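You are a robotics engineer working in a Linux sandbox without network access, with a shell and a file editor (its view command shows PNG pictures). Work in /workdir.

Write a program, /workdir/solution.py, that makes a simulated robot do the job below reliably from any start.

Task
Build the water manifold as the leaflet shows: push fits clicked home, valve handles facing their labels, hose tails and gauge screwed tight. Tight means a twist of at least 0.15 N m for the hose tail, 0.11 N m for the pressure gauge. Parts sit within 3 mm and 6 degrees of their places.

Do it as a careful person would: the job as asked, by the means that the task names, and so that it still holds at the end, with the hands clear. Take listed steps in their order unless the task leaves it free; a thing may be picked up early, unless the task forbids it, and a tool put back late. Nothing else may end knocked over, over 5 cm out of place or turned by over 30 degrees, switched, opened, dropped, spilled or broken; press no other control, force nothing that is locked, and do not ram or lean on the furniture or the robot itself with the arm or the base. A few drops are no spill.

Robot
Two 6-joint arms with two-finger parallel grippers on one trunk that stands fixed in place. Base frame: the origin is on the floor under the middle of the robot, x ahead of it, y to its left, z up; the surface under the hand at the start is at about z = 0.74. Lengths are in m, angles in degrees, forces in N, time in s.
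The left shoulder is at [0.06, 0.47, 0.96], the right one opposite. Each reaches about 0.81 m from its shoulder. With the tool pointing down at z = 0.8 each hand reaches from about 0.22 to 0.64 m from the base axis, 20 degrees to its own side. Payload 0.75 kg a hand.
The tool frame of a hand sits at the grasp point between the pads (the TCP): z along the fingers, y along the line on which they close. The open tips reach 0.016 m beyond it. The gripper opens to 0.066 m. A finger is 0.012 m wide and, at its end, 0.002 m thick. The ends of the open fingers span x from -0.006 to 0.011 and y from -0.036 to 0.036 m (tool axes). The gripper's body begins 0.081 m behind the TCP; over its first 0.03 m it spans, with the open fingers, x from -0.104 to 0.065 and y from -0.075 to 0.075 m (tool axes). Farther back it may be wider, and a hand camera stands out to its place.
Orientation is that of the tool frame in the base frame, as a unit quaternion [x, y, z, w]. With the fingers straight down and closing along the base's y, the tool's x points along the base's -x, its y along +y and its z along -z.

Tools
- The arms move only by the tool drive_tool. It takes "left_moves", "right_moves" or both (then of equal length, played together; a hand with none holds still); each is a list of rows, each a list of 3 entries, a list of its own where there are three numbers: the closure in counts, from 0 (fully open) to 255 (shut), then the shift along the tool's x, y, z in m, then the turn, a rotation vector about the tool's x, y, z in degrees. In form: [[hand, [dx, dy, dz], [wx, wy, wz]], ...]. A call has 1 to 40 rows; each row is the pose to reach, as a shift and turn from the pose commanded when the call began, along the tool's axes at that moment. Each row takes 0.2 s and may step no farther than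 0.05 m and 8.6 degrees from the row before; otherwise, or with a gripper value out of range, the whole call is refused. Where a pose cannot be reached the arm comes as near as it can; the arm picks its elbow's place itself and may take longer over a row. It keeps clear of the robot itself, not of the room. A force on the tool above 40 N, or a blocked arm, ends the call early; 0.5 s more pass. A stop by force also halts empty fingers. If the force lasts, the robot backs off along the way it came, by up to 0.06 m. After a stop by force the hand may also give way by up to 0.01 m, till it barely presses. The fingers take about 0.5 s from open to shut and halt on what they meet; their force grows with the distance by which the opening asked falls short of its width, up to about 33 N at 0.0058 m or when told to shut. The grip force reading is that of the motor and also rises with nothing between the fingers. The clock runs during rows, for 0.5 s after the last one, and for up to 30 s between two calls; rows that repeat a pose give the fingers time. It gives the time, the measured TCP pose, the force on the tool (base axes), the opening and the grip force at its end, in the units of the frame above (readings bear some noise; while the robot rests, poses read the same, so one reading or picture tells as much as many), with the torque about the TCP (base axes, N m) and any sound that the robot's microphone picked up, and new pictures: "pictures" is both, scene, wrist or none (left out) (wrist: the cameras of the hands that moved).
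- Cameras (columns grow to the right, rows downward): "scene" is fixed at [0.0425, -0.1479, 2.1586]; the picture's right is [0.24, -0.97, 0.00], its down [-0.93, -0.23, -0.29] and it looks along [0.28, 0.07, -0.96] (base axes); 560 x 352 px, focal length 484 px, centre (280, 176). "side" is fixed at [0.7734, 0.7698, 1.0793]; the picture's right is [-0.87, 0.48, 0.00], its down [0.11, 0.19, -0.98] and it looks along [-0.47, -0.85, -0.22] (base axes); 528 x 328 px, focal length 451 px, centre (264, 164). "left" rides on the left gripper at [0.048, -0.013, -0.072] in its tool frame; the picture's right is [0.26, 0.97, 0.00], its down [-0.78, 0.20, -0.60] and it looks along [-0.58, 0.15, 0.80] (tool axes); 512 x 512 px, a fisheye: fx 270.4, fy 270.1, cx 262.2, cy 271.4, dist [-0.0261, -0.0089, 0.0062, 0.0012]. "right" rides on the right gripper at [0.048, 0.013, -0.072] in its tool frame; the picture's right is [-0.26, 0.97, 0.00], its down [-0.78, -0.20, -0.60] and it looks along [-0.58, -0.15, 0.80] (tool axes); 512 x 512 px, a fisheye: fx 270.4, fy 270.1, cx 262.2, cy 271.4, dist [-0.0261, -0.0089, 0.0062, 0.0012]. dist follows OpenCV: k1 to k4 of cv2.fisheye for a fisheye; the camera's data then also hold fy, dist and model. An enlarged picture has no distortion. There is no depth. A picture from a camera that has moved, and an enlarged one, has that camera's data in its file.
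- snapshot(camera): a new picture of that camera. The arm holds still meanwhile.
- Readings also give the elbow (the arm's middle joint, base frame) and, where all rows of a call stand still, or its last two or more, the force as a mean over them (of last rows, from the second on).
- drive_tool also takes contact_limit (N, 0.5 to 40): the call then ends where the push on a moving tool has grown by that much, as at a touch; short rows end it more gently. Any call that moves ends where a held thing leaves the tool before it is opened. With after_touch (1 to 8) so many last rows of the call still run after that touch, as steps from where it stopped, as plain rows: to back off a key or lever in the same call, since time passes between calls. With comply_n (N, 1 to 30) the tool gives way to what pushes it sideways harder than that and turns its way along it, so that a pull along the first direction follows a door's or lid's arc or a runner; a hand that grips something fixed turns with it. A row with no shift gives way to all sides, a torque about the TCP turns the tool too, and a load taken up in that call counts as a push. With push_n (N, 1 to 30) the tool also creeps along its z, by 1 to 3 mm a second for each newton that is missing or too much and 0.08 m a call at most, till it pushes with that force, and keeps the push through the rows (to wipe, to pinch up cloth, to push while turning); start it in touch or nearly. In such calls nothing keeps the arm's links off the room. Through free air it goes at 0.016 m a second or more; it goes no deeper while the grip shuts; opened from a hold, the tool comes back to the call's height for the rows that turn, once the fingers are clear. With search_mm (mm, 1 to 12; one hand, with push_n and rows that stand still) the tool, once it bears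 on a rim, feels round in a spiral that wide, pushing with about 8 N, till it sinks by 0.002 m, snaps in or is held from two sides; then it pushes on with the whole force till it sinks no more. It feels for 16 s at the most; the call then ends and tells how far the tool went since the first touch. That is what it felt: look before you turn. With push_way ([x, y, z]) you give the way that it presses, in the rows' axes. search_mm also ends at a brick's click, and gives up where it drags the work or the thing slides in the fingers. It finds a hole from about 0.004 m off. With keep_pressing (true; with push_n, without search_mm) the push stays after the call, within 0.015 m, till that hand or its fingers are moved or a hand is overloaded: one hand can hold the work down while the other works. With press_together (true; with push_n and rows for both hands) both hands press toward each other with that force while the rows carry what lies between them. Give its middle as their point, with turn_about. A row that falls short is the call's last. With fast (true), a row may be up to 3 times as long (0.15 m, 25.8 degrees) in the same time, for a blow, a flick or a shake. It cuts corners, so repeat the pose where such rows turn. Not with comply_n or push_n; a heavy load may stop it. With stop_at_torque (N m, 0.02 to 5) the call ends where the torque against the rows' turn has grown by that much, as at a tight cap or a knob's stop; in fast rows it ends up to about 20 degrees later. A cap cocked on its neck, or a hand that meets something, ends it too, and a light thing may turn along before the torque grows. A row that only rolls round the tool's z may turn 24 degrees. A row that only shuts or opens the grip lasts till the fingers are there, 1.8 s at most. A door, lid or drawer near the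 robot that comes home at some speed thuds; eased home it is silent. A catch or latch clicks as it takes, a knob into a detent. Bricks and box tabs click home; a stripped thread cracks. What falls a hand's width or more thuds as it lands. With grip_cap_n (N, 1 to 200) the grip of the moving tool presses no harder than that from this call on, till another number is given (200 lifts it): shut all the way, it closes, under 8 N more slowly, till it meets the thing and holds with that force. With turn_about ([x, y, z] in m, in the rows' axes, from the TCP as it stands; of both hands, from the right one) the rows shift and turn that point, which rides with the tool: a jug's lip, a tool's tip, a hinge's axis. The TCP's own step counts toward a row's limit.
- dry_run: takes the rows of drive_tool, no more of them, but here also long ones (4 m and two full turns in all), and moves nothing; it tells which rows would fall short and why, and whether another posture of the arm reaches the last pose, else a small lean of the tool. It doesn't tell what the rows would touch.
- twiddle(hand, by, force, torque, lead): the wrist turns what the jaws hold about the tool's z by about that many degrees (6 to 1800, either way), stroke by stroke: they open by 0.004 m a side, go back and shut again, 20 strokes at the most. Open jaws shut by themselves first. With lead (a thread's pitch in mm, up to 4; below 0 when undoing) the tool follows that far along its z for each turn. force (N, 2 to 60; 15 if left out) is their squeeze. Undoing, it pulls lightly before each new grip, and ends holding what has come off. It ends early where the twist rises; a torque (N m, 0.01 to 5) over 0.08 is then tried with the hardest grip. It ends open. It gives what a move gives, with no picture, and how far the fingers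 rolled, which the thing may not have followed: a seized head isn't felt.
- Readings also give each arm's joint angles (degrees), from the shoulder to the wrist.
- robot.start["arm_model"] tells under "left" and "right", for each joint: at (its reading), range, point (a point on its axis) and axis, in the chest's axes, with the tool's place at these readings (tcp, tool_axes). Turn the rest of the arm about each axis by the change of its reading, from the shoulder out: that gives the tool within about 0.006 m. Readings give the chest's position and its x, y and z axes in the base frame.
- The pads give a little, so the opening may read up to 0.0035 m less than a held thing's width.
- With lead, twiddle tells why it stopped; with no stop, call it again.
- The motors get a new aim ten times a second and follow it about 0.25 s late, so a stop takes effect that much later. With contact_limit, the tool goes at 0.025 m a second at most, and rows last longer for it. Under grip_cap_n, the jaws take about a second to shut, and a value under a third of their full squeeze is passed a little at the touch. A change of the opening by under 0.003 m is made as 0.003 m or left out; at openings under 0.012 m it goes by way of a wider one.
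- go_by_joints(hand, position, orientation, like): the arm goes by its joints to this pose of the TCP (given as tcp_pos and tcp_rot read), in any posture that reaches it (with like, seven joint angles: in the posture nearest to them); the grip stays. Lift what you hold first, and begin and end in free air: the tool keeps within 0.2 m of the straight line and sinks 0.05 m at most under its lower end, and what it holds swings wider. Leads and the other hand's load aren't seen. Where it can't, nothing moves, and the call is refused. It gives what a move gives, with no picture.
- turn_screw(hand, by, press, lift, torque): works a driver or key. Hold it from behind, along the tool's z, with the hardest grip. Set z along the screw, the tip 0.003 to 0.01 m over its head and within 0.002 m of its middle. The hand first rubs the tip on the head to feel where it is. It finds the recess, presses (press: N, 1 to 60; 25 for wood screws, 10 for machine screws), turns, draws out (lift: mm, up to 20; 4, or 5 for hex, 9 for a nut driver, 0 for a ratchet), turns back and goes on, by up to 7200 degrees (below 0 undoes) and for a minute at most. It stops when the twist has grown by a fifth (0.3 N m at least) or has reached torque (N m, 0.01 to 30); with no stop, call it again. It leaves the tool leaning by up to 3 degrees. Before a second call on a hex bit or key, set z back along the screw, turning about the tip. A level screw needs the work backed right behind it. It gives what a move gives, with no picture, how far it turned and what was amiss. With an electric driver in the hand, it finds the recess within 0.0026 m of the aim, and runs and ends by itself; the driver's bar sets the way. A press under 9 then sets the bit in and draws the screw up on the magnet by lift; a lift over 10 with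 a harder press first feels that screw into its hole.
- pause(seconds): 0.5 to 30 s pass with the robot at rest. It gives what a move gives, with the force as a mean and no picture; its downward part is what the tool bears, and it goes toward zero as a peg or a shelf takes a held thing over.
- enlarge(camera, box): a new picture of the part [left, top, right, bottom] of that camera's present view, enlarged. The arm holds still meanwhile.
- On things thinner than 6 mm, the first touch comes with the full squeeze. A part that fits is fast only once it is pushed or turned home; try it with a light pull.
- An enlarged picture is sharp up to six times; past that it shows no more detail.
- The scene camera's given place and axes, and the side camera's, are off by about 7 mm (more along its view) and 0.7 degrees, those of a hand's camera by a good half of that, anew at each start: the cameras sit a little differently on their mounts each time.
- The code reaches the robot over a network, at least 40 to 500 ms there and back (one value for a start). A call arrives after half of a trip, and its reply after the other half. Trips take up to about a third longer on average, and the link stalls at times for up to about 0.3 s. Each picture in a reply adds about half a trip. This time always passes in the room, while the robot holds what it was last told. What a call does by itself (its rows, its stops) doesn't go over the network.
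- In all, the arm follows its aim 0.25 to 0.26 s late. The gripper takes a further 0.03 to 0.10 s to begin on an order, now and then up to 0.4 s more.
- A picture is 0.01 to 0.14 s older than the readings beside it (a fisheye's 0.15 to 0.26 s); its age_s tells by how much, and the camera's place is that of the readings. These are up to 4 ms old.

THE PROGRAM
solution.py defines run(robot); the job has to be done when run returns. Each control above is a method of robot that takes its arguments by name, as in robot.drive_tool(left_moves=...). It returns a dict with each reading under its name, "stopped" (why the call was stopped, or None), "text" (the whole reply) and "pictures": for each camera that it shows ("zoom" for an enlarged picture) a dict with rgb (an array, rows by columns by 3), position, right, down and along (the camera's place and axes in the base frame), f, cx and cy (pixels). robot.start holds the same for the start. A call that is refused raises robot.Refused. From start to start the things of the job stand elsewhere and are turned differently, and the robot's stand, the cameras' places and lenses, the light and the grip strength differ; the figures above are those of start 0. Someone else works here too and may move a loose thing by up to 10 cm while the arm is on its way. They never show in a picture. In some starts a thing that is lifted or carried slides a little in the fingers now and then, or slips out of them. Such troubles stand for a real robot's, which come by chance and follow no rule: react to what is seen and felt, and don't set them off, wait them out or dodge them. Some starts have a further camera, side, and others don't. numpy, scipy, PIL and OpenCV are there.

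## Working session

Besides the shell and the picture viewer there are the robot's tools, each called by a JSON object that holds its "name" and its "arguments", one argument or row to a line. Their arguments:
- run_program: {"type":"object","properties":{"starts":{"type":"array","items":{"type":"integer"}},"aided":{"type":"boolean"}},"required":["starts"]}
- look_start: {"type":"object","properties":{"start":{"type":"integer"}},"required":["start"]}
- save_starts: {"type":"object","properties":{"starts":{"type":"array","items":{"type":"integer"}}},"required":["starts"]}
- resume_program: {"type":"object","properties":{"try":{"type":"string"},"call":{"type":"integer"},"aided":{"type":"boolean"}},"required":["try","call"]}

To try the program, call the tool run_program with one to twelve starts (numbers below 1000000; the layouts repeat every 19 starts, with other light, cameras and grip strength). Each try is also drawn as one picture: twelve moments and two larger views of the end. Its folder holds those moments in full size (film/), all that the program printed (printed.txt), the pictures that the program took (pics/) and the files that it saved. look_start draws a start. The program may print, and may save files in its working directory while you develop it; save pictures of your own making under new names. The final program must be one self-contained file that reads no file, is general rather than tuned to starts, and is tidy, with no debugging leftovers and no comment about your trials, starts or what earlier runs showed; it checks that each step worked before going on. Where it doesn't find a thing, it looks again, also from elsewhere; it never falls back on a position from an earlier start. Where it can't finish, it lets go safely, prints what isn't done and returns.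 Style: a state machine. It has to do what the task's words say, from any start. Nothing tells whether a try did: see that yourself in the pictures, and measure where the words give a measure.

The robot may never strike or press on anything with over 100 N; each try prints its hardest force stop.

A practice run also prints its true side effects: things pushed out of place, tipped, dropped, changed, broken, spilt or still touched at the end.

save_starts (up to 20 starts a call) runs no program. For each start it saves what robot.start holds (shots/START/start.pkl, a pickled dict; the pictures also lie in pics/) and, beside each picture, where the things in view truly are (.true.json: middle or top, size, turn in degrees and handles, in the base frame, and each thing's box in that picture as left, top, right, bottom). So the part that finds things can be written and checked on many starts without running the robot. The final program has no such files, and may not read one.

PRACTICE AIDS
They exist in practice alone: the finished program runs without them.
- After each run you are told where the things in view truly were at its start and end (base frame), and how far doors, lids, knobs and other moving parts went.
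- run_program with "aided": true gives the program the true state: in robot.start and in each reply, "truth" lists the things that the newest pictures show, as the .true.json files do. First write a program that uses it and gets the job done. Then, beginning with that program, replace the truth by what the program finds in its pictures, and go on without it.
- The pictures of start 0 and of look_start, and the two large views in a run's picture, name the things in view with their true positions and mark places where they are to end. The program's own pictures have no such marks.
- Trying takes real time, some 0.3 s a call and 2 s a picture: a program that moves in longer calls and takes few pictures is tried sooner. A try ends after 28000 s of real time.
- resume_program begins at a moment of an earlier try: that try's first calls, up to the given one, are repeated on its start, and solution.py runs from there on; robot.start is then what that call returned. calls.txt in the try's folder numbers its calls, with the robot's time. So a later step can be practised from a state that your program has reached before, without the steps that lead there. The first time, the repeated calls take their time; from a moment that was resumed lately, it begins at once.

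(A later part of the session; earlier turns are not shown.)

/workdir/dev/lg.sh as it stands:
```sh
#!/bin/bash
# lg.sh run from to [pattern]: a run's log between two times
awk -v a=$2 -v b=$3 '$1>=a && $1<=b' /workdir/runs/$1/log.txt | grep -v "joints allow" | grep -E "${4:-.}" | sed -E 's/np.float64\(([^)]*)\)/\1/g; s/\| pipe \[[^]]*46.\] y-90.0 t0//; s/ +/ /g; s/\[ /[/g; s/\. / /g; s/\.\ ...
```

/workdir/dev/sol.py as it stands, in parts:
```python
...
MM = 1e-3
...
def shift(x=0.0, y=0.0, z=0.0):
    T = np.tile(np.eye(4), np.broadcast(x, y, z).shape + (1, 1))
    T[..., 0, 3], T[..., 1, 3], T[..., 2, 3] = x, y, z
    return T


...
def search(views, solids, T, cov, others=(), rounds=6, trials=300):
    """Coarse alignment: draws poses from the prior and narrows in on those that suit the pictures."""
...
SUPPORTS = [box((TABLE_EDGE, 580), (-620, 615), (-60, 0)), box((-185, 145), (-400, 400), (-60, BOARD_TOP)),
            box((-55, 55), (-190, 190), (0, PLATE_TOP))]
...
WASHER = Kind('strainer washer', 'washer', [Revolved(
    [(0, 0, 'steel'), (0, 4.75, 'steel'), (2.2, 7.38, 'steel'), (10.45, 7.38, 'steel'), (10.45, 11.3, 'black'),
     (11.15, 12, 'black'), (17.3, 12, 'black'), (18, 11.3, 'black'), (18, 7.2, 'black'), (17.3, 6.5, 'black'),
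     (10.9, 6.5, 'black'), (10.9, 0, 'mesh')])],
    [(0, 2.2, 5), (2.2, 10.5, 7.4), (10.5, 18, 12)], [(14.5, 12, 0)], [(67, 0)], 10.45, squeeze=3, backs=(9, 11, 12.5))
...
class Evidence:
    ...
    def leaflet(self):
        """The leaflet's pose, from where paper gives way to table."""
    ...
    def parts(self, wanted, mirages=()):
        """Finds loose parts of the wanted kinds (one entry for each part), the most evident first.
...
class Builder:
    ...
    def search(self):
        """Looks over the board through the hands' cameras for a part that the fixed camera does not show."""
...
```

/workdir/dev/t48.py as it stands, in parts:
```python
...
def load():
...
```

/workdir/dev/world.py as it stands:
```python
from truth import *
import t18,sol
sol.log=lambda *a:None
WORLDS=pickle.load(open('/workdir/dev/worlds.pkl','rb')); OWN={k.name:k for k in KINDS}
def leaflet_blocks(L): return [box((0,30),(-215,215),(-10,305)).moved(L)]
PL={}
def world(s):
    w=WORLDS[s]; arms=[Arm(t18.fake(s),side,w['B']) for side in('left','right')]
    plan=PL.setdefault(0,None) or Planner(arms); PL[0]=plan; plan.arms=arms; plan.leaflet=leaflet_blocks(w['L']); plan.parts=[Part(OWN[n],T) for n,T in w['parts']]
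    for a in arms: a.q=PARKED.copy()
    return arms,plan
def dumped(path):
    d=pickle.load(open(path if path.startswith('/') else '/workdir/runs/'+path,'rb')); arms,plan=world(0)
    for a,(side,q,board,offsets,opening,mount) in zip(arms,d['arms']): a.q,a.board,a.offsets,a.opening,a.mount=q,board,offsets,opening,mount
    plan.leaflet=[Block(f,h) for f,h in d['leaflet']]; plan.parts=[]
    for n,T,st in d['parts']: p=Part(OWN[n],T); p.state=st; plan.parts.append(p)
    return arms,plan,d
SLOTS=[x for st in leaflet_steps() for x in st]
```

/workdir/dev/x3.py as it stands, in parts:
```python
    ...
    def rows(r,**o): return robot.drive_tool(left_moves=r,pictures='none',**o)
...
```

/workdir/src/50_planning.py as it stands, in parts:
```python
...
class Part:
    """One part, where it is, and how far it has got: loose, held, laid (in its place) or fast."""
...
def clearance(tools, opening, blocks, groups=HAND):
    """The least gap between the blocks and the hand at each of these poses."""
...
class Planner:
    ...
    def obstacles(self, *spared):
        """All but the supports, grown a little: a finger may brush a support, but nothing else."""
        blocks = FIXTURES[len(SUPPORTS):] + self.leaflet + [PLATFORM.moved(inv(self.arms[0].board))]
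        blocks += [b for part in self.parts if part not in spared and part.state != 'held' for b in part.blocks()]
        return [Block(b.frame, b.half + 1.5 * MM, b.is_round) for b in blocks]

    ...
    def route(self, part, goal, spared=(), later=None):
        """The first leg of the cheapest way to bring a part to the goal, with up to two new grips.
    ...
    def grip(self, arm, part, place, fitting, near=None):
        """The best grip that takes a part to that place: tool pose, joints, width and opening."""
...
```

```bash
cd /workdir && for s in 3053 3041 3055 3050 3048 3052 3057; do t=$(grep "TROUBLE" runs/032_start$s/log.txt | head -1 | awk '{print int($1)}'); echo "--- $s"; bash dev/lg.sh 032_start$s $((t-28)) $((t+22)) "== leg|pick s|pick h|held|STOP|found|locate|again|TROUBLE|dropping|standing|truth|rings|reach" 150 | grep -v "valve \[0" | tail -16; done
```

```text
--- 3053
 558.3 again [(0.9, 0.6), (0.89, 0.61), (-0.2, 0.0)] 0.29 [-2.6 -7.5 1.4] [0.4 4.1 -13 ]
 558.3 truth | tail [-139 -10 27] y-66 t110 mine [-143 -7 29]
 558.3 locate hose tail [(0.87, 0.59)] 0.28 [-0.2 0.1 -0 ] [0 0.1 0 ]
 558.3 again [(0.88, 0.6), (0.71, 0.45), (0.13, 0.22)] 0.28 [-0.2 0.1 -0 ] [0 0.1 0 ]
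 558.3 truth | tail [-139 -10 27] y-66 t110 mine [-143 -7 29]
 558.3 == leg strainer washer 25.3 right True [154 -167 11] [12 -42 193]
 558.3 ## pick strainer washer on the yellow valve
 566.8 locate strainer washer [(0.98, 0.75)] 0.33 [-0.7 -0.2 0.4] [-0 1.6 0 ]
 566.8 truth | washer [154 -168 11] y-17 t82 mine [154 -167 12]
 566.8 TROUBLE there is no way to take it
 573.4 found pressure gauge 354 0.78 0.39 [-10 -396 30]
 573.4 found strainer washer 169 0.89 0.58 [154 -166 11]
 573.4 == leg strainer washer 29.4 right True [154 -166 11] [12 -42 193]
 573.4 ## pick strainer washer on the yellow valve
 585.5 locate strainer washer [(1.02, 0.87)] 0.25 [-0.8 -0.3 0.7] [-0 6.3 1.6]
 585.5 truth | washer [154 -168 11] y-17 t82 mine [153 -167 12]
--- 3041
1233.2 reach miss [0.1 0.4 0.2] lean 85.0 [54 46 90 -119 55 140]
1240.6 truth | washer [12 44 178] y-90 t1 | pipe [12 43 98] y-55 t0 | valve [4 43 147] y0 t1 | tail [12 44 194] y173 t1 mine [12 42 148]
1254.3 found hose tail 137 0.58 0.32 [286 -74 23]
1254.3 TROUBLE there is no way to take it
--- 3055
 563.8 dropping [-0.5 0.1 -1.4] [0.1 0.1 -0.2] F [3.6 -3.6 0.1] T [0.09 0.04 -0.04]
 567.1 rings [(0.77, 0.36, 0.98), (0.06, 0.05, 0.75), (0.2, 0.15, 0.91), (0.15, 0.14, 0.82), (0.21, 0.09, 0.74), (0.19, -0.07, 0.6)]
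 567.1 standing strainer washer [0.77] True 0 [-0.7 0.3 0.4] [-0.8 0.2 0 ] 5.0
 567.1 truth | washer [11 43 178] y120 t1 | valve [4 42 148] y3 t1 mine [12 42 178]
 567.1 == leg strainer washer 4.9 right True [-67 -219 21] [12 -42 193]
 567.1 ## pick strainer washer on the yellow valve
 575.0 locate strainer washer [(1.17, 0.68), (0.58, 0.4), (0.15, 0.07)] 0.49 [1.1 -1 0.6] [-3.5 -0.1 -0 ]
 575.0 truth | washer [-66 -220 22] y81 t8 mine [-65 -220 22]
 579.3 reach miss [-0.8 0.1 -0.3] lean 26.0 [24 34 102 38 40 -96]
 581.9 pick strainer washer right width 0.024 0.0209 2.4
 583.8 held strainer washer 0.13 268 [-1 0.7 0 ] [-0.6 -14.7 0.3]
 583.8 held strainer washer 0.12 272 [-0.8 0.6 0.4] [-0.6 -16 0.3]
 583.8 TROUBLE the strainer washer is not seen in the hand
 594.0 found strainer washer 160 0.82 0.53 [-65 -217 22]
 594.0 == leg strainer washer 7.1 right True [-65 -217 22] [12 -42 193]
 594.0 ## pick strainer washer on the yellow valve
--- 3050
 540.0 reach miss [0.7 0 -0.3] lean 41.0 [59 66 42 2 30 -3]
 542.4 pick strainer washer left width 0.024 0.0188 2.9
 544.2 held strainer washer 0.59 218 [0.7 -0.5 -2.2] [-0.1 1.3 0.3]
 544.2 held strainer washer 0.59 218 [0.7 -0.5 -2.2] [-0.1 1.3 0.4]
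 554.6 held strainer washer 0.72 172 [0.1 -0.1 -0.2] [0 0.1 0.2]
 563.4 dropping [0.4 1.6 -2.5] [-0.1 0.1 0.5] F [-5.3 3.4 4.1] T [-0.02 -0.12 0.08]
 567.6 rings [(0.36, 0.19, 0.83), (0.73, 0.36, 0.98), (0.73, 0.37, 0.98), (0.23, 0.2, 0.95), (0.73, 0.39, 0.99), (0.32, 0.35, 0.96)]
 567.6 standing strainer washer [0.73] True 0 [3.8 -3.3 7.9] [-40.3 14.9 134.9] 7.99
 567.6 truth | washer [12 127 167] y-80 t31 | valve [4 127 130] y2 t0 mine [12 128 161]
 567.6 TROUBLE it does not sit in its place
 573.4 == leg strainer washer 5.0 left True [12 127 167] [12 128 158]
 573.4 ## pick strainer washer on the red valve
 585.5 locate strainer washer [(1.15, 0.71)] 0.53 [0.4 0.5 -0 ] [-0.7 -1 2.4]
 585.5 truth | washer [12 127 167] y-80 t31 | valve [4 127 130] y2 t0 mine [12 128 167]
--- 3048
1014.9 reach miss [0.7 -0.3 -1.1] lean 85.0 [64 49 78 -97 71 129]
1024.4 truth | washer [12 -43 196] y115 t1 | tail [11 -43 212] y156 t1 | pipe [12 -43 107] y44 t0 | valve [4 -43 165] y0 t1 mine [12 -42 166]
1024.4 == leg hose tail 3.7 left True [-177 49 27] [12 42 170]
1024.4 ## pick hose tail on the blue valve
1036.2 locate hose tail [(0.62, 0.58)] 0.04 [0.4 0.3 1.5] [-0.7 0 0.1]
1036.2 again [(0.62, 0.57), (0.28, 0.22), (0.27, 0.23)] 0.04 [0.4 0.3 1.6] [-0.7 0 0.2]
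1036.2 TROUBLE the hose tail is not where it was seen
1043.5 found hose tail 685 0.87 0.66 [-177 49 27]
1043.5 == leg hose tail 3.8 right True [-177 49 27] [12 42 170]
1043.5 ## pick hose tail on the blue valve
1057.3 locate hose tail [(1.31, 0.61)] 0.7 [0.3 0.2 0.6] [-1.1 0 0.4]
1057.3 truth | tail [-177 50 27] y-11 t111 mine [-177 50 28]
--- 3052
 779.7 truth | washer [12 -43 196] y26 t1 | pipe [12 -42 107] y-18 t0 | valve [4 -42 165] y-4 t1 | tail [11 -42 212] y211 t1 mine [12 -42 166]
 789.8 reach miss [0.9 -1.8 0.2] lean 75.0 [53 36 97 -99 55 134]
 797.4 truth | washer [12 -44 196] y32 t1 | pipe [12 -43 107] y-18 t0 | valve [3 -43 165] y1 t1 | tail [11 -43 212] y216 t1 mine [12 -42 166]
 797.4 == leg hose tail 3.9 left True [-179 309 36] [12 42 170]
 797.4 ## pick hose tail on the blue valve
 807.3 locate hose tail [(0.05, 0.43), (-0.04, 0.37), (-0.43, 0.36)] -0.38 [1.1 0.3 -0.3] [-3.3 1.5 0.1]
 807.3 again [(-0.02, 0.42), (-0.05, 0.32)] -0.44 [2.8 0.8 0 ] [-4.9 7.9 0.1]
 807.3 TROUBLE the hose tail is not where it was seen
 812.2 found hose tail 652 0.91 0.63 [-187 311 21]
 812.2 == leg hose tail 5.1 right True [-205 -12 15] [12 42 170]
 812.2 ## pick hose tail on the blue valve
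 824.4 locate hose tail [(1.22, 0.59), (0.91, 0.32)] 0.63 [-1.5 -2.1 -1.7] [-2.2 -0.2 4.5]
 824.4 again [(1.22, 0.59), (0.94, 0.33), (0.86, 0.23)] 0.63 [-1.5 -2.2 -2 ] [-2.3 -0.2 4.5]
 824.4 truth | tail [-208 -13 15] y-63 t110 mine [-207 -14 13]
--- 3057
 428.9 held yellow valve 0.61 211 [-0 0.1 0.1] [0.2 -0.1 0.2]
 428.9 held yellow valve 0.45 221 [-1.7 -2.1 4.1] [-4.5 -0.3 5.5]
 445.6 truth | pipe [12 -42 107] y255 t0 | valve [4 -42 165] y2 t0 mine [12 -42 166]
 445.6 == leg strainer washer 6.7 right True [-100 -365 21] [12 128 158]
 445.6 ## pick strainer washer on the red valve
 455.3 locate strainer washer [(0.6, 0.69), (-0.31, 0.24)] -0.08 [0.5 0.2 0.1] [1.8 0.4 -0 ]
 455.3 TROUBLE the strainer washer is not where it was seen
 459.7 found strainer washer 308 0.98 0.67 [-100 -365 21]
 459.7 == leg strainer washer 9.3 right False [-100 -365 21] [-140 40 12]
 459.7 ## pick strainer washer on the red valve
 471.6 locate strainer washer [(1.5, 0.86), (0.83, 0.3)] 0.64 [-0.4 -0.1 0.4] [-1.5 -1.1 0 ]
 471.6 truth | washer [-100 -365 21] y-82 t0 mine [-100 -365 22]
```

```bash
cd /workdir && bash dev/lg.sh 032_start3041 0 1400 "survey [0-9]|found hose|## search|TROUBLE|leg hose" 150; echo; cat runs/0{28,32}_start*/log.txt | grep -E "^ *[0-9.]+ (locate|  again)" | sed -E 's/np.float64\(([^)]*)\)/\1/g' | python -c "
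import sys,re
L=sys.stdin.read().splitlines(); rows=[]
for i,l in enumerate(L):
    if 'locate' in l:
        name=' '.join(l.split()[2:4]); k=L[i+1] if i+1<len(L) and 'again' in L[i+1] else l
        m=re.search(r'\[\((\S+), (\S+?)\).*?\] (\S+) \[(.*?)\]',k); rows.append((float(m[1]),float(m[2]),float(m[3]),name,m[4]))
rows.sort(); print(len(rows))
for r in rows[:24]: print(r)
"
```

```text
 5.0 found hose tail 719 0.87 0.68 [-151 -23 27]
 5.0 found hose tail 389 0.71 0.65 [107 92 27]
 5.0 survey 13 missing ['hose tail']
 42.8 == leg hose tail 9.2 left False [107 92 27] [0 318 36]
 676.6 == leg hose tail 2.5 right True [-151 -23 27] [12 -42 188]
 990.7 == leg hose tail 2.4 left True [2 340 28] [12 42 170]
1240.6 ## search hose tail on the red valve
1254.3 found hose tail 137 0.58 0.32 [286 -74 23]
1254.3 TROUBLE there is no way to take it
1258.9 survey 13 missing ['hose tail']
1258.9 ## search hose tail on the red valve
1286.3 found hose tail 226 0.66 0.44 [-191 182 19]
1286.3 == leg hose tail 3.7 left True [-191 182 19] [12 128 153]

413
(-1.14, 0.07, -1.11, 'strainer washer', ' 10.  -10.   -0.2')
(-1.14, 0.08, -1.12, 'strainer washer', '-0.5 -7.5 -0. ')
(-1.07, 0.03, -1.1, 'strainer washer', '-3.4  3.7  0.2')
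(-0.27, 0.0, -0.15, 'strainer washer', ' 42.  276.3   0.9')
(-0.06, 0.14, -0.18, 'strainer washer', '34.  25.5 -1.7')
(-0.02, 0.42, -0.44, 'hose tail', '2.8 0.8 0. ')
(0.12, 0.19, 0.05, 'pressure gauge', ' -4.4 -26.9  -2. ')
(0.15, 0.74, -0.49, 'strainer washer', '0.5 0.4 0.1')
(0.4, 0.01, 0.42, 'strainer washer', '  1.4 -23.2  -1.3')
(0.52, 0.46, 0.06, 'hose tail', ' 0.  -0.2 -0.4')
(0.6, 0.5, 0.1, 'hose tail', ' 2.6 -2.4  2.2')
(0.6, 0.69, -0.08, 'strainer washer', '0.5 0.2 0.1')
(0.62, 0.57, 0.04, 'hose tail', '0.4 0.3 1.6')
(0.65, 0.56, 0.09, 'hose tail', '-0.3  2.   1.3')
(0.68, 0.67, 0.02, 'strainer washer', ' 1.5 -2.2  0.3')
(0.73, 0.62, 0.1, 'strainer washer', ' 1.3 -0.3  0.3')
(0.74, 0.61, 0.22, 'strainer washer', '-1.8 -0.9 -0.8')
(0.76, 0.67, 0.09, 'strainer washer', '-2.4  0.   0.4')
(0.78, 0.62, 0.17, 'strainer washer', ' 0.7 -1.4  0.2')
(0.79, 0.5, 0.39, 'pressure gauge', ' 0.2 -2.3  1.3')
(0.8, 0.29, 0.51, 'pressure gauge', '-1.4  6.1 -0.4')
(0.81, 0.7, 0.21, 'strainer washer', '0.3 0.2 0.5')
(0.84, 0.55, 0.28, 'hose tail', '-0.2 -1.5  1. ')
(0.87, 0.54, 0.32, 'hose tail', '-0.3  0.2 -0.1')
```

```bash
cd /workdir/dev && cat > t67.py <<'E'
from world import *
arms,plan,d=dumped('032_start3053/trouble567.pkl')
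print([(p.kind.name,(p.middle*1000).round()) for p in plan.parts if p.state=='loose'], (plan.leaflet[0].frame[:3,3]*1000).round())
ck=pickle.load(open('/workdir/runs/032_start3053/ck9.pkl','rb'))
T=[T for n,T,st,o in ck['parts'] if 'washer' in n and st=='loose'][0]; print(T.round(3))
p=Part(WASHER,T); plan.parts.append(p); slot=SLOTS[9]
for least in (-1.8,-2.5,-3.2,-4):
  sol.LEAST_GAP=least*MM; out=[]
  for dx,dz in ((0,0),(-.7,.4),(-1.5,0),(-1.5,-.5),(1,0)):
    p.T=shift(dx*MM,0,dz*MM)@T; leg=plan.route(p,slot.target); out.append(round(float(leg.cost),1))
    if leg.arm and dx==0:
        tool,q,w,o=plan.grip(leg.arm,p,leg.place,leg.place is slot.target)
        print('  ',tool[:3,2].round(2),tool[:3,1].round(2),q.round(),w,round(o,4),[(i,round(clearance(tool[None],o,[b])[0]*1000,1)) for i,b in enumerate(SUPPORTS+plan.obstacles(p)) if clearance(tool[None],o,[b])[0]<0.003])
  print(least,out)
E
OMP_NUM_THREADS=1 python t67.py; cd ..; python dev/at.py 2 1 032_start3053:566:w 032_start3053:566
```

```text
[('hose tail', array([-148.,  112.,   27.])), ('hose tail', array([-143.,   -7.,   29.])), ('pressure gauge', array([ -10., -396.,   30.])), ('hose tail', array([184., 178.,  15.]))] [279. -53. 120.]
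[[ 0.4  -0.02  0.92  0.15]
 [ 0.01  1.    0.02 -0.17]
 [-0.92  0.    0.4   0.01]
 [ 0.    0.    0.    1.  ]]
   [ 0.46  0.27 -0.85] [-0.12  0.96  0.24] [25. 66. 41.  6. 42. 20.] 0.024 0.04 []
-1.8 [17.1, 17.0, 17.1, 17.1, 17.1]
   [ 0.46  0.27 -0.85] [-0.12  0.96  0.24] [25. 66. 41.  6. 42. 20.] 0.024 0.04 []
-2.5 [17.1, 17.0, 17.1, 17.1, 17.1]
   [ 0.46  0.27 -0.85] [-0.12  0.96  0.24] [25. 66. 41.  6. 42. 20.] 0.024 0.04 []
-3.2 [17.1, 17.0, 17.1, 17.1, 17.1]
   [ 0.46  0.27 -0.85] [-0.12  0.96  0.24] [25. 66. 41.  6. 42. 20.] 0.024 0.04 []
-4 [17.1, 17.0, 17.1, 17.1, 17.1]
```

View /workdir/pics/a.png

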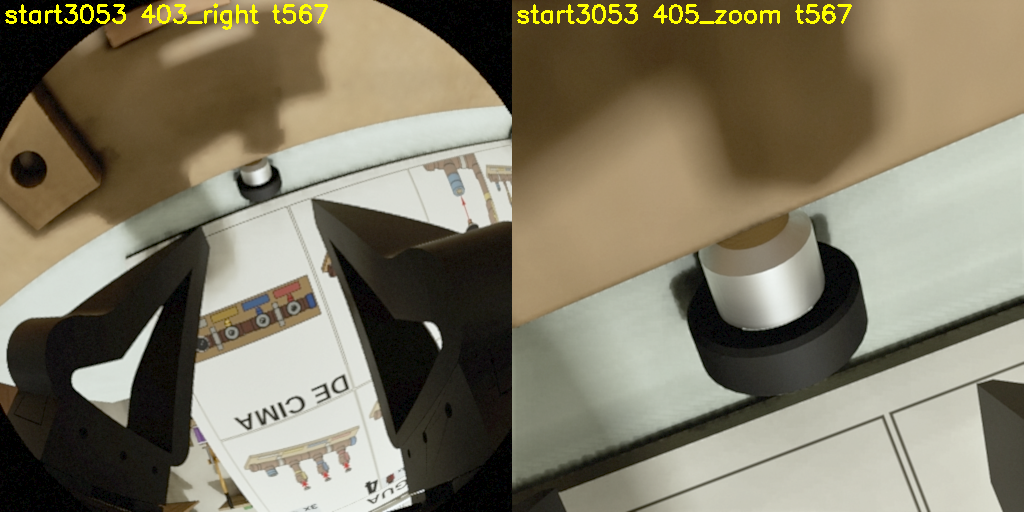

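```bash
cd /workdir && wc -l src/* && cat src/80_builder.py
```

```text
   113 src/00_geometry.py
   159 src/10_shapes.py
   203 src/20_fitting.py
   243 src/30_models.py
   249 src/40_arm.py
   410 src/50_planning.py
   287 src/60_survey.py
   384 src/70_hands.py
   450 src/80_builder.py
  2498 total
# -------------------------------------------------------------------------- the state machine
# A thread's pitch and its turn to the seat; the push, the twist and the stroke that make it tight.
Thread = collections.namedtuple('Thread', 'pitch turn force tight proof')
THREADS = {TAIL: Thread(1.9 * MM, 1130, 27, 0.15, 3.5), GAUGE: Thread(1.34 * MM, 1080, 20, 0.11, 25)}
TWIST_MARGIN = 0.025    # for the scatter in a measured twist
PUSHES = (6, 12, 18, 24, 28, 32, 35, 38)
HANDLE_LEAD = 3         # a valve is set this far ahead, since tightening its hose tail drags it back
WASHER_DROP = 6 * MM    # a washer's seat lies so deep that the fingers let it go this far above
MOST_TROUBLES, MOST_PICKS = 12, 16      # for one place in the manifold


class Slot:
    """A place in the manifold and its part: where that ends (goal), where the hand brings it (target),
    and where it stands before it is screwed down (perch)."""

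    def __init__(self, kind, below=None, socket=0):
        self.kind, self.below = kind, below
        top = below.goal @ shift(z=below.kind.length) if below else shift(*np.array([SOCKET_X, socket, SOCKET_TOP]) * MM)
        self.goal = top @ shift(z=-kind.seat)
        self.target = self.goal @ shift(z=WASHER_DROP * (kind is WASHER)) @ rz(HANDLE_LEAD * (kind in VALVES))
        thread = THREADS.get(kind)
        self.perch = shift(z=thread.pitch * thread.turn / 360 if thread else 0) @ self.goal
        self.part, self.done = None, False
        self.visited = False        # whether a part has been handled here since the last look
        self.turned = self.troubles = self.picks = self.tries = 0

    @property
    def name(self):
        return self.kind.name + (f' on the {self.valve.kind.name}' if self.valve and self.valve is not self else '')

    @property
    def valve(self):
        return self if self.kind in VALVES else self.below and self.below.valve

    def holds(self, part):
        return part.kind is self.kind and norm(part.middle - apply(self.goal, self.kind.middle)) < 0.025


def leaflet_steps():
    """The slots, grouped by the steps of the leaflet."""
    risers = [Slot(kind, socket=y) for kind, y in zip(RISERS + [ADAPTOR], SOCKET_Y)]
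    valves = [Slot(kind, riser) for kind, riser in zip(VALVES, risers)]
    washers = [Slot(WASHER, valve) for valve in valves]
    tails = [Slot(TAIL, washer) for washer in reversed(washers)]
    return [risers, valves, washers, tails, [Slot(GAUGE, risers[-1])]]


class Builder:
    """Each state is a method that does one thing, checks it and gives the next state.

    A state that goes wrong raises Trouble, which leads to the state recover."""

    def __init__(self, robot):
        self.robot = robot
        self.arms = [Arm(robot, side, shift(0.5, 0, TABLE_HEIGHT)) for side in SHOULDER]
        self.plan = Planner(self.arms)
        self.hands = Hands(robot, self.plan)
        self.steps = leaflet_steps()
        self.slots = [slot for step in self.steps for slot in step]
        self.slot, self.leg = self.slots[0], None
        self.arm = None             # the arm that stands before the slot
        self.stroke = None          # the grip to screw with
        self.idle = []              # the twist read in each of its empty swings, which is the joints' friction
        self.proofs = []            # the twist that each tightening stroke has put on the part
        self.sightings = {}         # the board's pose in the frame of each fixed camera
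        self.vetted = set()         # loose parts that can still be taken when their turn comes

    def run(self):
        state = self.start
        while state:
            log('##', state.__name__, self.slot.name)  #dev
            try:
                state = state()
            except (Trouble, self.robot.Refused, ValueError, IndexError) as trouble:
                print(f'{self.slot.name}: {trouble}')
                log('TROUBLE', trouble if isinstance(trouble, Trouble) else traceback.format_exc())  #dev
                self.slot.troubles += 1
                state = self.recover if self.slot.troubles < MOST_TROUBLES + 3 else None
        undone = [slot.name for slot in self.slots if not slot.done]
        print('Not done: ' + ', '.join(undone) if undone else 'The manifold is built.')

    def loose(self):
        return [part for part in self.plan.parts if part.state == 'loose']

    def missing(self):
        """The kinds of the parts whose whereabouts are not known, one entry for each."""
        counts = collections.Counter(slot.kind for slot in self.slots)
        return list((counts - collections.Counter(part.kind for part in self.plan.parts)).elements())

    # ------------------------------------------------------------------------ finding things
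    def start(self):
        for arm in self.arms:
            arm.go(PARKED)
        return self.survey

    def survey(self):
        """Finds the board, the leaflet and the loose parts with a fixed camera."""
        self.hands.park(*self.arms)
        for camera in (name for name in ('scene', 'side') if name in self.robot.start['pictures']):
            view = View(self.robot.snapshot(camera=camera)['pictures'][camera])
            seen = find_board(view)
            if seen is not None:
                break
        else:
            raise Trouble('the board is not seen')
        sharp = stitched_view(self.robot, camera, view, seen)
        seen = refine([sharp], BOARD, seen, spread(2, 0.2), [(TABLE, seen)], pitch=6).T
        self.follow_board(camera, level_board(view, seen))
        evidence = Evidence(sharp, seen, [(self.hands.fixed() + TRIM, seen)] + self.hands.scenery(seen, *self.loose()))
        leaflet = evidence.leaflet()
        self.plan.leaflet = [box((0, 30), (-215, 215), (-10, 305)).moved(leaflet)]
        evidence.explain([cuboid(*LEAFLET, 'paper')], leaflet)
        self.take_stock(evidence, self.loose(), self.plan.mirages)
        log('survey', len(self.plan.parts), 'missing', [kind.name for kind in self.missing()])  #dev
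        return self.calibrate if any(arm.mount is None for arm in self.arms) else self.choose

    def take_stock(self, evidence, doubted, mirages=()):
        """Forgets those of the doubted parts that should show and do not, and finds what is missing."""
        for part in doubted:
            if part.is_aloft or evidence.hides(part.kind, part.T) > 0.35 or evidence.cover(part.kind, part.T) > 0.4:
                evidence.explain(part.solids, part.T)
            else:
                self.plan.parts.remove(part)
        self.plan.parts += evidence.parts(self.missing(), mirages)

    def follow_board(self, camera, board):
        """Lets the arms know where the board is, or how it has slid since this camera last saw it."""
        slide = inv(self.sightings.get(camera, board)) @ board
        log('board', board[:2, 3].round(3), show(slide))  #dev
        for arm in self.arms:
            arm.board = arm.board @ slide if self.sightings else board
            arm.cov[6:, 6:] += np.diag(untwist(slide) ** 2)
        self.sightings[camera] = board

    def calibrate(self):
        """Each arm looks at the board from three sides."""
        for arm, side in zip(self.arms, (1, -1)):
            for target, azimuth, lean in (((-0.07, 0.18, 0.02), -20, 15), ((0.01, 0.08, 0.06), -10, 45),
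                                          ((-0.03, 0.15, 0.02), -70, 30)):
                self.hands.go_and_look([arm], np.multiply(target, (1, side, 1)), azimuth * side, lean, 0.16)
            log('calibrated', arm.side, arm.offsets.round(2))  #dev
            if arm.mount is None:
                raise Trouble(f'the {arm.side} hand cannot look at the board')
        return self.choose

    def search(self):
        """Looks over the board through the hands' cameras for a part that the fixed camera does not show."""
        spots = list(itertools.product((0.11, -0.13), (0.12, -0.12, 0.35, -0.35)))
        for x, y in spots[::-1 if self.slot.troubles % 2 else 1]:
            arm, view = self.hands.go_and_look(self.arms, (x, y, 0.02), 0, 10, 0.2)
            if arm:
                near = [part for part in self.loose() if np.abs(part.middle[:2] - (x, y)).max() < 0.13]
                self.take_stock(self.hands.evidence(arm, view, *near), near)
                if any(part.kind is self.slot.kind for part in self.loose()):
                    return self.choose
        self.slot.troubles += 3
        raise Trouble('it is nowhere to be seen')

    def look_in_place(self):
        """Looks whether a part that was last handled at its place has stayed there."""
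        slot, part = self.slot, Part(self.slot.kind, self.slot.perch)
        self.plan.parts = [p for p in self.plan.parts if p.state != 'loose' or not slot.holds(p)]
        self.arm, _ = self.hands.go_and_look(self.arms, part.middle, 0, 50, 0.08)
        T, sure = self.hands.see_standing(self.arm, part, slot.goal) if self.arm else (None, False)
        slot.visited = False
        if sure:
            self.plan.parts.append(part)
            if slot.kind is WASHER or slot.kind in THREADS:
                slot.part, part.state = part, 'laid'
                return self.check_fit
            part.T = T
        return self.choose

    # ------------------------------------------------------------------------------ deciding
    def choose(self):
        """Picks the next place in the leaflet's order, and the next leg of a part's way to it."""
        step = next((step for step in self.steps if not all(slot.done for slot in step)), [])
        slots = [slot for slot in step if not slot.done and slot.troubles < MOST_TROUBLES and slot.picks < MOST_PICKS]
        if not slots:
            return self.finish
        self.slot = slot = min(slots, key=lambda slot: slot.troubles // 3)
        self.arm = None
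        if slot.part:
            return self.check_fit
        strays = [part for part in self.loose() if slot.holds(part)]
        if slot.visited and (strays or slot.kind in self.missing()):
            return self.look_in_place
        parts = strays or [part for part in self.loose() if part.kind is slot.kind and not part.is_aloft]
        parts.sort(key=lambda part: norm(part.middle - slot.goal[:3, 3]))
        if not parts:
            return self.search
        self.leg = self.early_leg() or self.next_leg(parts) or self.clearing_leg(parts)
        if not self.leg:
            self.plan.parts.remove(parts[0])
            raise Trouble('there is no way to take it')
        log('== leg', self.leg.part.kind.name, round(self.leg.cost, 1), self.leg.arm.side, self.leg.place is slot.target, (self.leg.part.middle * 1000).round(), (self.leg.place[:3, 3] * 1000).round())  #dev
        return self.pick

    def next_leg(self, parts):
        legs = []
        for part in parts:
            legs.append(self.plan.route(part, self.slot.target))
            if legs[-1].cost < 5:
                break
        best = min(legs, key=lambda leg: leg.cost)
        return best if best.arm else None

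    def last_slot(self, kind):
        return [slot for slot in self.slots if slot.kind is kind and not slot.part][-1]

    def early_leg(self):
        """Moves a part out from where the growing manifold would shut it in."""
        for part in self.loose():
            if part not in self.vetted and part.kind is not self.slot.kind:
                self.vetted.add(part)
                slot = self.last_slot(part.kind)
                later = [b.moved(s.goal) for s in self.slots[:self.slots.index(slot)] if not s.part for b in s.kind.blocks]
                now = self.plan.obstacles(part)
                then = self.plan.least_pick_cost(part, now + later)
                if then > 4.5 and then > self.plan.least_pick_cost(part, now) + 1.5:
                    leg = self.plan.route(part, slot.target, later=later)
                    if leg.arm:
                        self.vetted.remove(part)
                        return leg
        return None

    def clearing_leg(self, parts):
        """Moves another loose part out of the way of one that is wanted."""
        for part in parts:
            near = sorted((p for p in self.loose() if p is not part and norm(p.middle - part.middle) < 0.2),
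                          key=lambda p: norm(p.middle - part.middle))
            zone = [drum(0, 25, 90).moved(shift(*part.middle[:2]))]
            for spared in [[p] for p in near] + [near] * (len(near) > 1):
                if self.plan.route(part, self.slot.target, spared).arm:
                    for other in spared:
                        leg = self.plan.route(other, self.last_slot(other.kind).target, later=zone)
                        if leg.arm:
                            return leg
        return None

    # ------------------------------------------------------------------------- moving a part
    def pick(self):
        _, part, self.arm, place = self.leg
        self.slot.picks += 1
        self.slot.visited |= self.slot.holds(part)
        if not self.hands.pick(self.arm, part, place, place is self.slot.target):
            return self.choose
        if place is not self.slot.target:
            return self.set_down
        return self.drop_in if part.kind is WASHER else self.fit

    def set_down(self):
        self.hands.set_down(self.arm, self.leg.place)
        return self.choose

    def fit(self):
        """Pushes the held part home till it snaps, or stands it on its thread."""
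        hands, arm, slot, kind, part = self.hands, self.arm, self.slot, self.slot.kind, self.leg.part
        thread, carrier = THREADS.get(kind), (slot.valve if kind is TAIL else slot.below)
        for nudge in (0, 1.5 * MM, -1.5 * MM):
            place, aside, opening = hands.offer(arm, slot.target, kind.seat, carrier and carrier.part)
            mouth = shift(*aside + nudge * unit(place[:2, 3] - arm.camera()[:2, 3])) @ place
            slot.visited = True
            hands.enter(arm, mouth, kind.seat, 0.003 if kind is GAUGE else 0.007)
            arm.heard = ''
            for force in PUSHES if thread is None else (2, 4, 6):
                inside = hands.height(arm, place) < kind.seat - 0.004
                if 'snap' in arm.heard or (force > 24 and not inside):
                    break
                hands.push(arm, place if inside else mouth, force)
            hands.ease(arm)
            height = hands.height(arm, place)
            state(arm, hands, place, 'eased')  #dev
            if 'snap' in arm.heard if thread is None else height < kind.seat - 2.5 * MM:
                slot.part, slot.turned = part, 0
                hands.let_go(arm, opening, 'laid' if thread else 'fast', upright_to(arm.tool() @ hands.in_hand, slot.perch))
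                return self.check_fit
            arm.line(lifted(place) @ inv(hands.in_hand), pace=0.004)
            if kind is RISERS[0] and height < 0.004:        # its band is so near its middle that its ends look alike
                hands.in_hand, part.tried = kind.reversed(hands.in_hand), True
                raise Trouble('it does not snap in with this end')
        raise Trouble('it does not go home')

    def drop_in(self):
        """Lets the held washer go in the valve's mouth, with the fingers just clear of the rim."""
        hands, arm, slot = self.hands, self.arm, self.slot
        height = min(WASHER_DROP + np.array([-1.5, 0, 1.5, 3]) * MM, key=lambda h: h / MM + self.plan.placing(
            arm, hands.held, hands.in_hand, hands.width, shift(z=h) @ slot.goal, True)[0])
        place, aside, opening = hands.offer(arm, shift(z=height) @ slot.goal, WASHER.seat - height, slot.below.part)
        slot.visited = True
        hands.enter(arm, shift(*aside) @ place, WASHER.seat - height, WASHER.seat - height)
        arm.settle(hands.in_hand[:3, 3], place[:3, 3] + np.r_[aside, 0], 0.8 * MM, 3)
        state(arm, hands, shift(*aside) @ place, 'dropping')  #dev
        slot.part = hands.held
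        hands.let_go(arm, opening, 'laid', slot.goal)
        return self.check_fit

    def check_fit(self):
        """Makes sure by a picture that the part stands in its place, and leads on to what it still needs."""
        slot, part = self.slot, self.slot.part
        T, slot.visited = self.inspect(), False
        if T is None and part.state == 'fast' and slot.troubles % 3 < 2:
            raise Trouble('it is not seen in its place')
        off = np.inf if T is None else norm(apply(T, part.kind.middle) - part.middle)
        if off > 0.006 or angle_between(T[:3, 2], [0, 0, 1]) > 10:
            slot.part, part.state = None, 'loose'
            if T is None:
                self.plan.parts.remove(part)
            else:
                part.T = T
            raise Trouble('it does not sit in its place')
        part.T = upright_to(T, part.T)
        if slot.kind in VALVES:
            return self.turn_valve
        if slot.kind in THREADS:
            return self.take_thread
        slot.done = True
        return self.choose

    def inspect(self):
        """Measures the slot's part from where the arm is and, if in doubt, from in front; gives its pose or None."""
        slot, part = self.slot, self.slot.part
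        T, sure = self.hands.see_standing(self.arm, part, slot.goal) if self.arm else (None, False)
        if T is not None and not part.kind.is_round and not sure:
            angle = heading(T[:3, 0])
            sure = abs(angle) > 20 and abs(wrap(angle - heading(part.T[:3, 0]))) < 15
        if T is None or not (sure or part.kind.is_round):
            arm, _ = self.hands.go_and_look(self.arms, part.middle, 25 * (slot.troubles % 3 - 1) * bool(slot.troubles), 50, 0.08)
            T = self.hands.see_standing(arm, part, slot.goal)[0] if arm else T
        return T

    # ---------------------------------------------------------------------------- turning it
    def turn_valve(self):
        """Turns a valve on its riser, unless its handle was just seen to face its label."""
        slot, part = self.slot, self.slot.part
        bare = not any(other.part for other in self.slots if other.valve is slot and other.kind is TAIL)
        angle = wrap(HANDLE_LEAD * bare - heading(part.T[:3, 0]))
        if abs(angle) < (2 if bare else min(2.5 + slot.tries / 2, 5)):
            slot.done, slot.tries = True, 0
            return self.choose
        slot.tries += 1
        if slot.tries % 8 == 0:
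            raise Trouble('its handle does not face its label')
        stroke = self.hands.take_standing(part, angle)
        part.T, self.arm = part.T @ rz(self.hands.wrench_on(stroke, part.kind, stroke.angle, 2)[0]), stroke.arm
        self.hands.withdraw(stroke.arm, stroke.opening)
        return self.check_fit

    def take_thread(self):
        """Puts a hand around the part that stands on its thread."""
        self.stroke = self.hands.take_standing(self.slot.part, -THREADS[self.slot.kind].turn)
        self.arm, self.idle, self.proofs = self.stroke.arm, [], []
        return self.screw

    def screw(self):
        """Makes a quick stroke, as long as the thread runs free."""
        free = THREADS[self.slot.kind].turn - 20 - self.slot.turned
        if free < 5 or np.isinf(self.twist(free, force=9, stop_at_torque=0.14)):
            return self.seat
        return self.screw

    def seat(self):
        """Makes a slow stroke, till the part meets its seat.

        Bearing down on the part keeps the push fit below it from turning along."""
        thread = THREADS[self.slot.kind]
        if self.slot.turned > thread.turn + 400 or len(self.proofs) > 30:
            return self.check_tight
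        return self.tighten if self.twist(40, force=thread.force, pace=1.2, stop_at_torque=0.1) > 0.11 else self.screw

    def tighten(self):
        """Makes a short stroke and measures its twist, till the strokes have shown that the part is tight."""
        thread = THREADS[self.slot.kind]
        misses = sum(0.07 < twist < thread.tight + TWIST_MARGIN for twist in self.proofs[-6:])
        angle = thread.proof + misses
        self.proofs.append(self.twist(angle, force=thread.force, pace=angle / 8, stop_at_torque=0.5))
        if self.is_tight() or len(self.proofs) > 30:
            return self.check_tight
        return self.screw if self.proofs[-1] < 0.07 else self.tighten

    def is_tight(self):
        """Whether two of the last strokes were tight by a margin, or four were tight at all."""
        excess = np.array(self.proofs[-6:]) - THREADS[self.slot.kind].tight
        return (excess >= TWIST_MARGIN).sum() >= 2 or (excess >= 0).sum() >= 4

    def twist(self, angle, **options):
        """Screws the part on by up to that angle and swings the open hand back.

        Gives the twist on the part at the stroke's end, or infinity if its rise stopped the stroke."""
        slot, part, stroke = self.slot, self.slot.part, self.stroke
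        turned, reading = self.hands.wrench_on(stroke, part.kind, max(stroke.angle, -angle), **options)
        slot.turned -= turned
        sunk = shift(z=max(turned / 360 * THREADS[part.kind].pitch, slot.goal[2, 3] - part.T[2, 3]))
        part.T, self.stroke = sunk @ part.T, stroke._replace(axis=sunk @ stroke.axis, tool=sunk @ stroke.tool)
        self.hands.swing(self.stroke, turned, 0)
        if turned < -2:
            self.idle.append(self.hands.moment(stroke))
        log(f'  twist {reading + np.median(self.idle or [0]):.3f} idle {self.hands.moment(stroke):.3f} total {slot.turned:.0f}')  #dev
        if 'truth' in self.robot.start and slot.turned > 1050:  #dev
            stroke.arm.send([stroke.arm.command], pictures='wrist')  #dev
            tell(stroke.arm, part, f'total {slot.turned:.0f}')  #dev
        return reading + np.median(self.idle or [-0.07])

    def check_tight(self):
        """Makes sure that the part has gone down its thread; valves that may have been turned are looked at anew."""
        slot, part, thread = self.slot, self.slot.part, THREADS[self.slot.kind]
        for valve in [slot.valve] if slot.valve else self.steps[1]:
            valve.done = False
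        self.hands.withdraw(self.arm, self.stroke.opening)
        T = self.inspect()
        if T is None:
            raise Trouble('it is not seen in its place')
        if T[2, 3] - slot.goal[2, 3] > 0.8 * thread.pitch * thread.turn / 360:
            slot.turned, part.T = 0, upright_to(part.T, slot.perch)
            raise Trouble('its thread does not take')
        if not self.is_tight():
            slot.turned = thread.turn
            raise Trouble('it does not get tight')
        part.T, part.state, slot.done = slot.goal, 'fast', True
        return self.choose

    # ------------------------------------------------------------------- trouble, and the end
    def recover(self):
        """Puts a held part back and frees the hand, so that everything can be looked at anew."""
        hands = self.hands
        self.plan.regret()
        for arm in (arm for arm in self.arms if np.abs(arm.q - PARKED).max() > 5):
            part = hands.held
            if part and arm.opening > hands.width / 2:
                try:
                    hands.put_back(arm)
                    continue
                except Trouble as trouble:
                    print(f'The {part.kind.name} could not be put back: {trouble}')
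            if hands.held:
                hands.held = None
                self.plan.parts.remove(part)
            arm.grip(min(arm.opening + 0.008, WIDEST), 200, hold=1)
            if clearance(arm.tool()[None], arm.opening, SUPPORTS + self.plan.obstacles())[0] < 0.015:
                away = backed_off(arm.tool())
                if np.isfinite(joint_cost(arm.joints(away))):
                    arm.line(away, pace=0.014)
        return self.survey if self.slot.troubles <= MOST_TROUBLES else self.choose

    def finish(self):
        self.hands.park(*self.arms)


def run(robot):
    Builder(robot).run()
```

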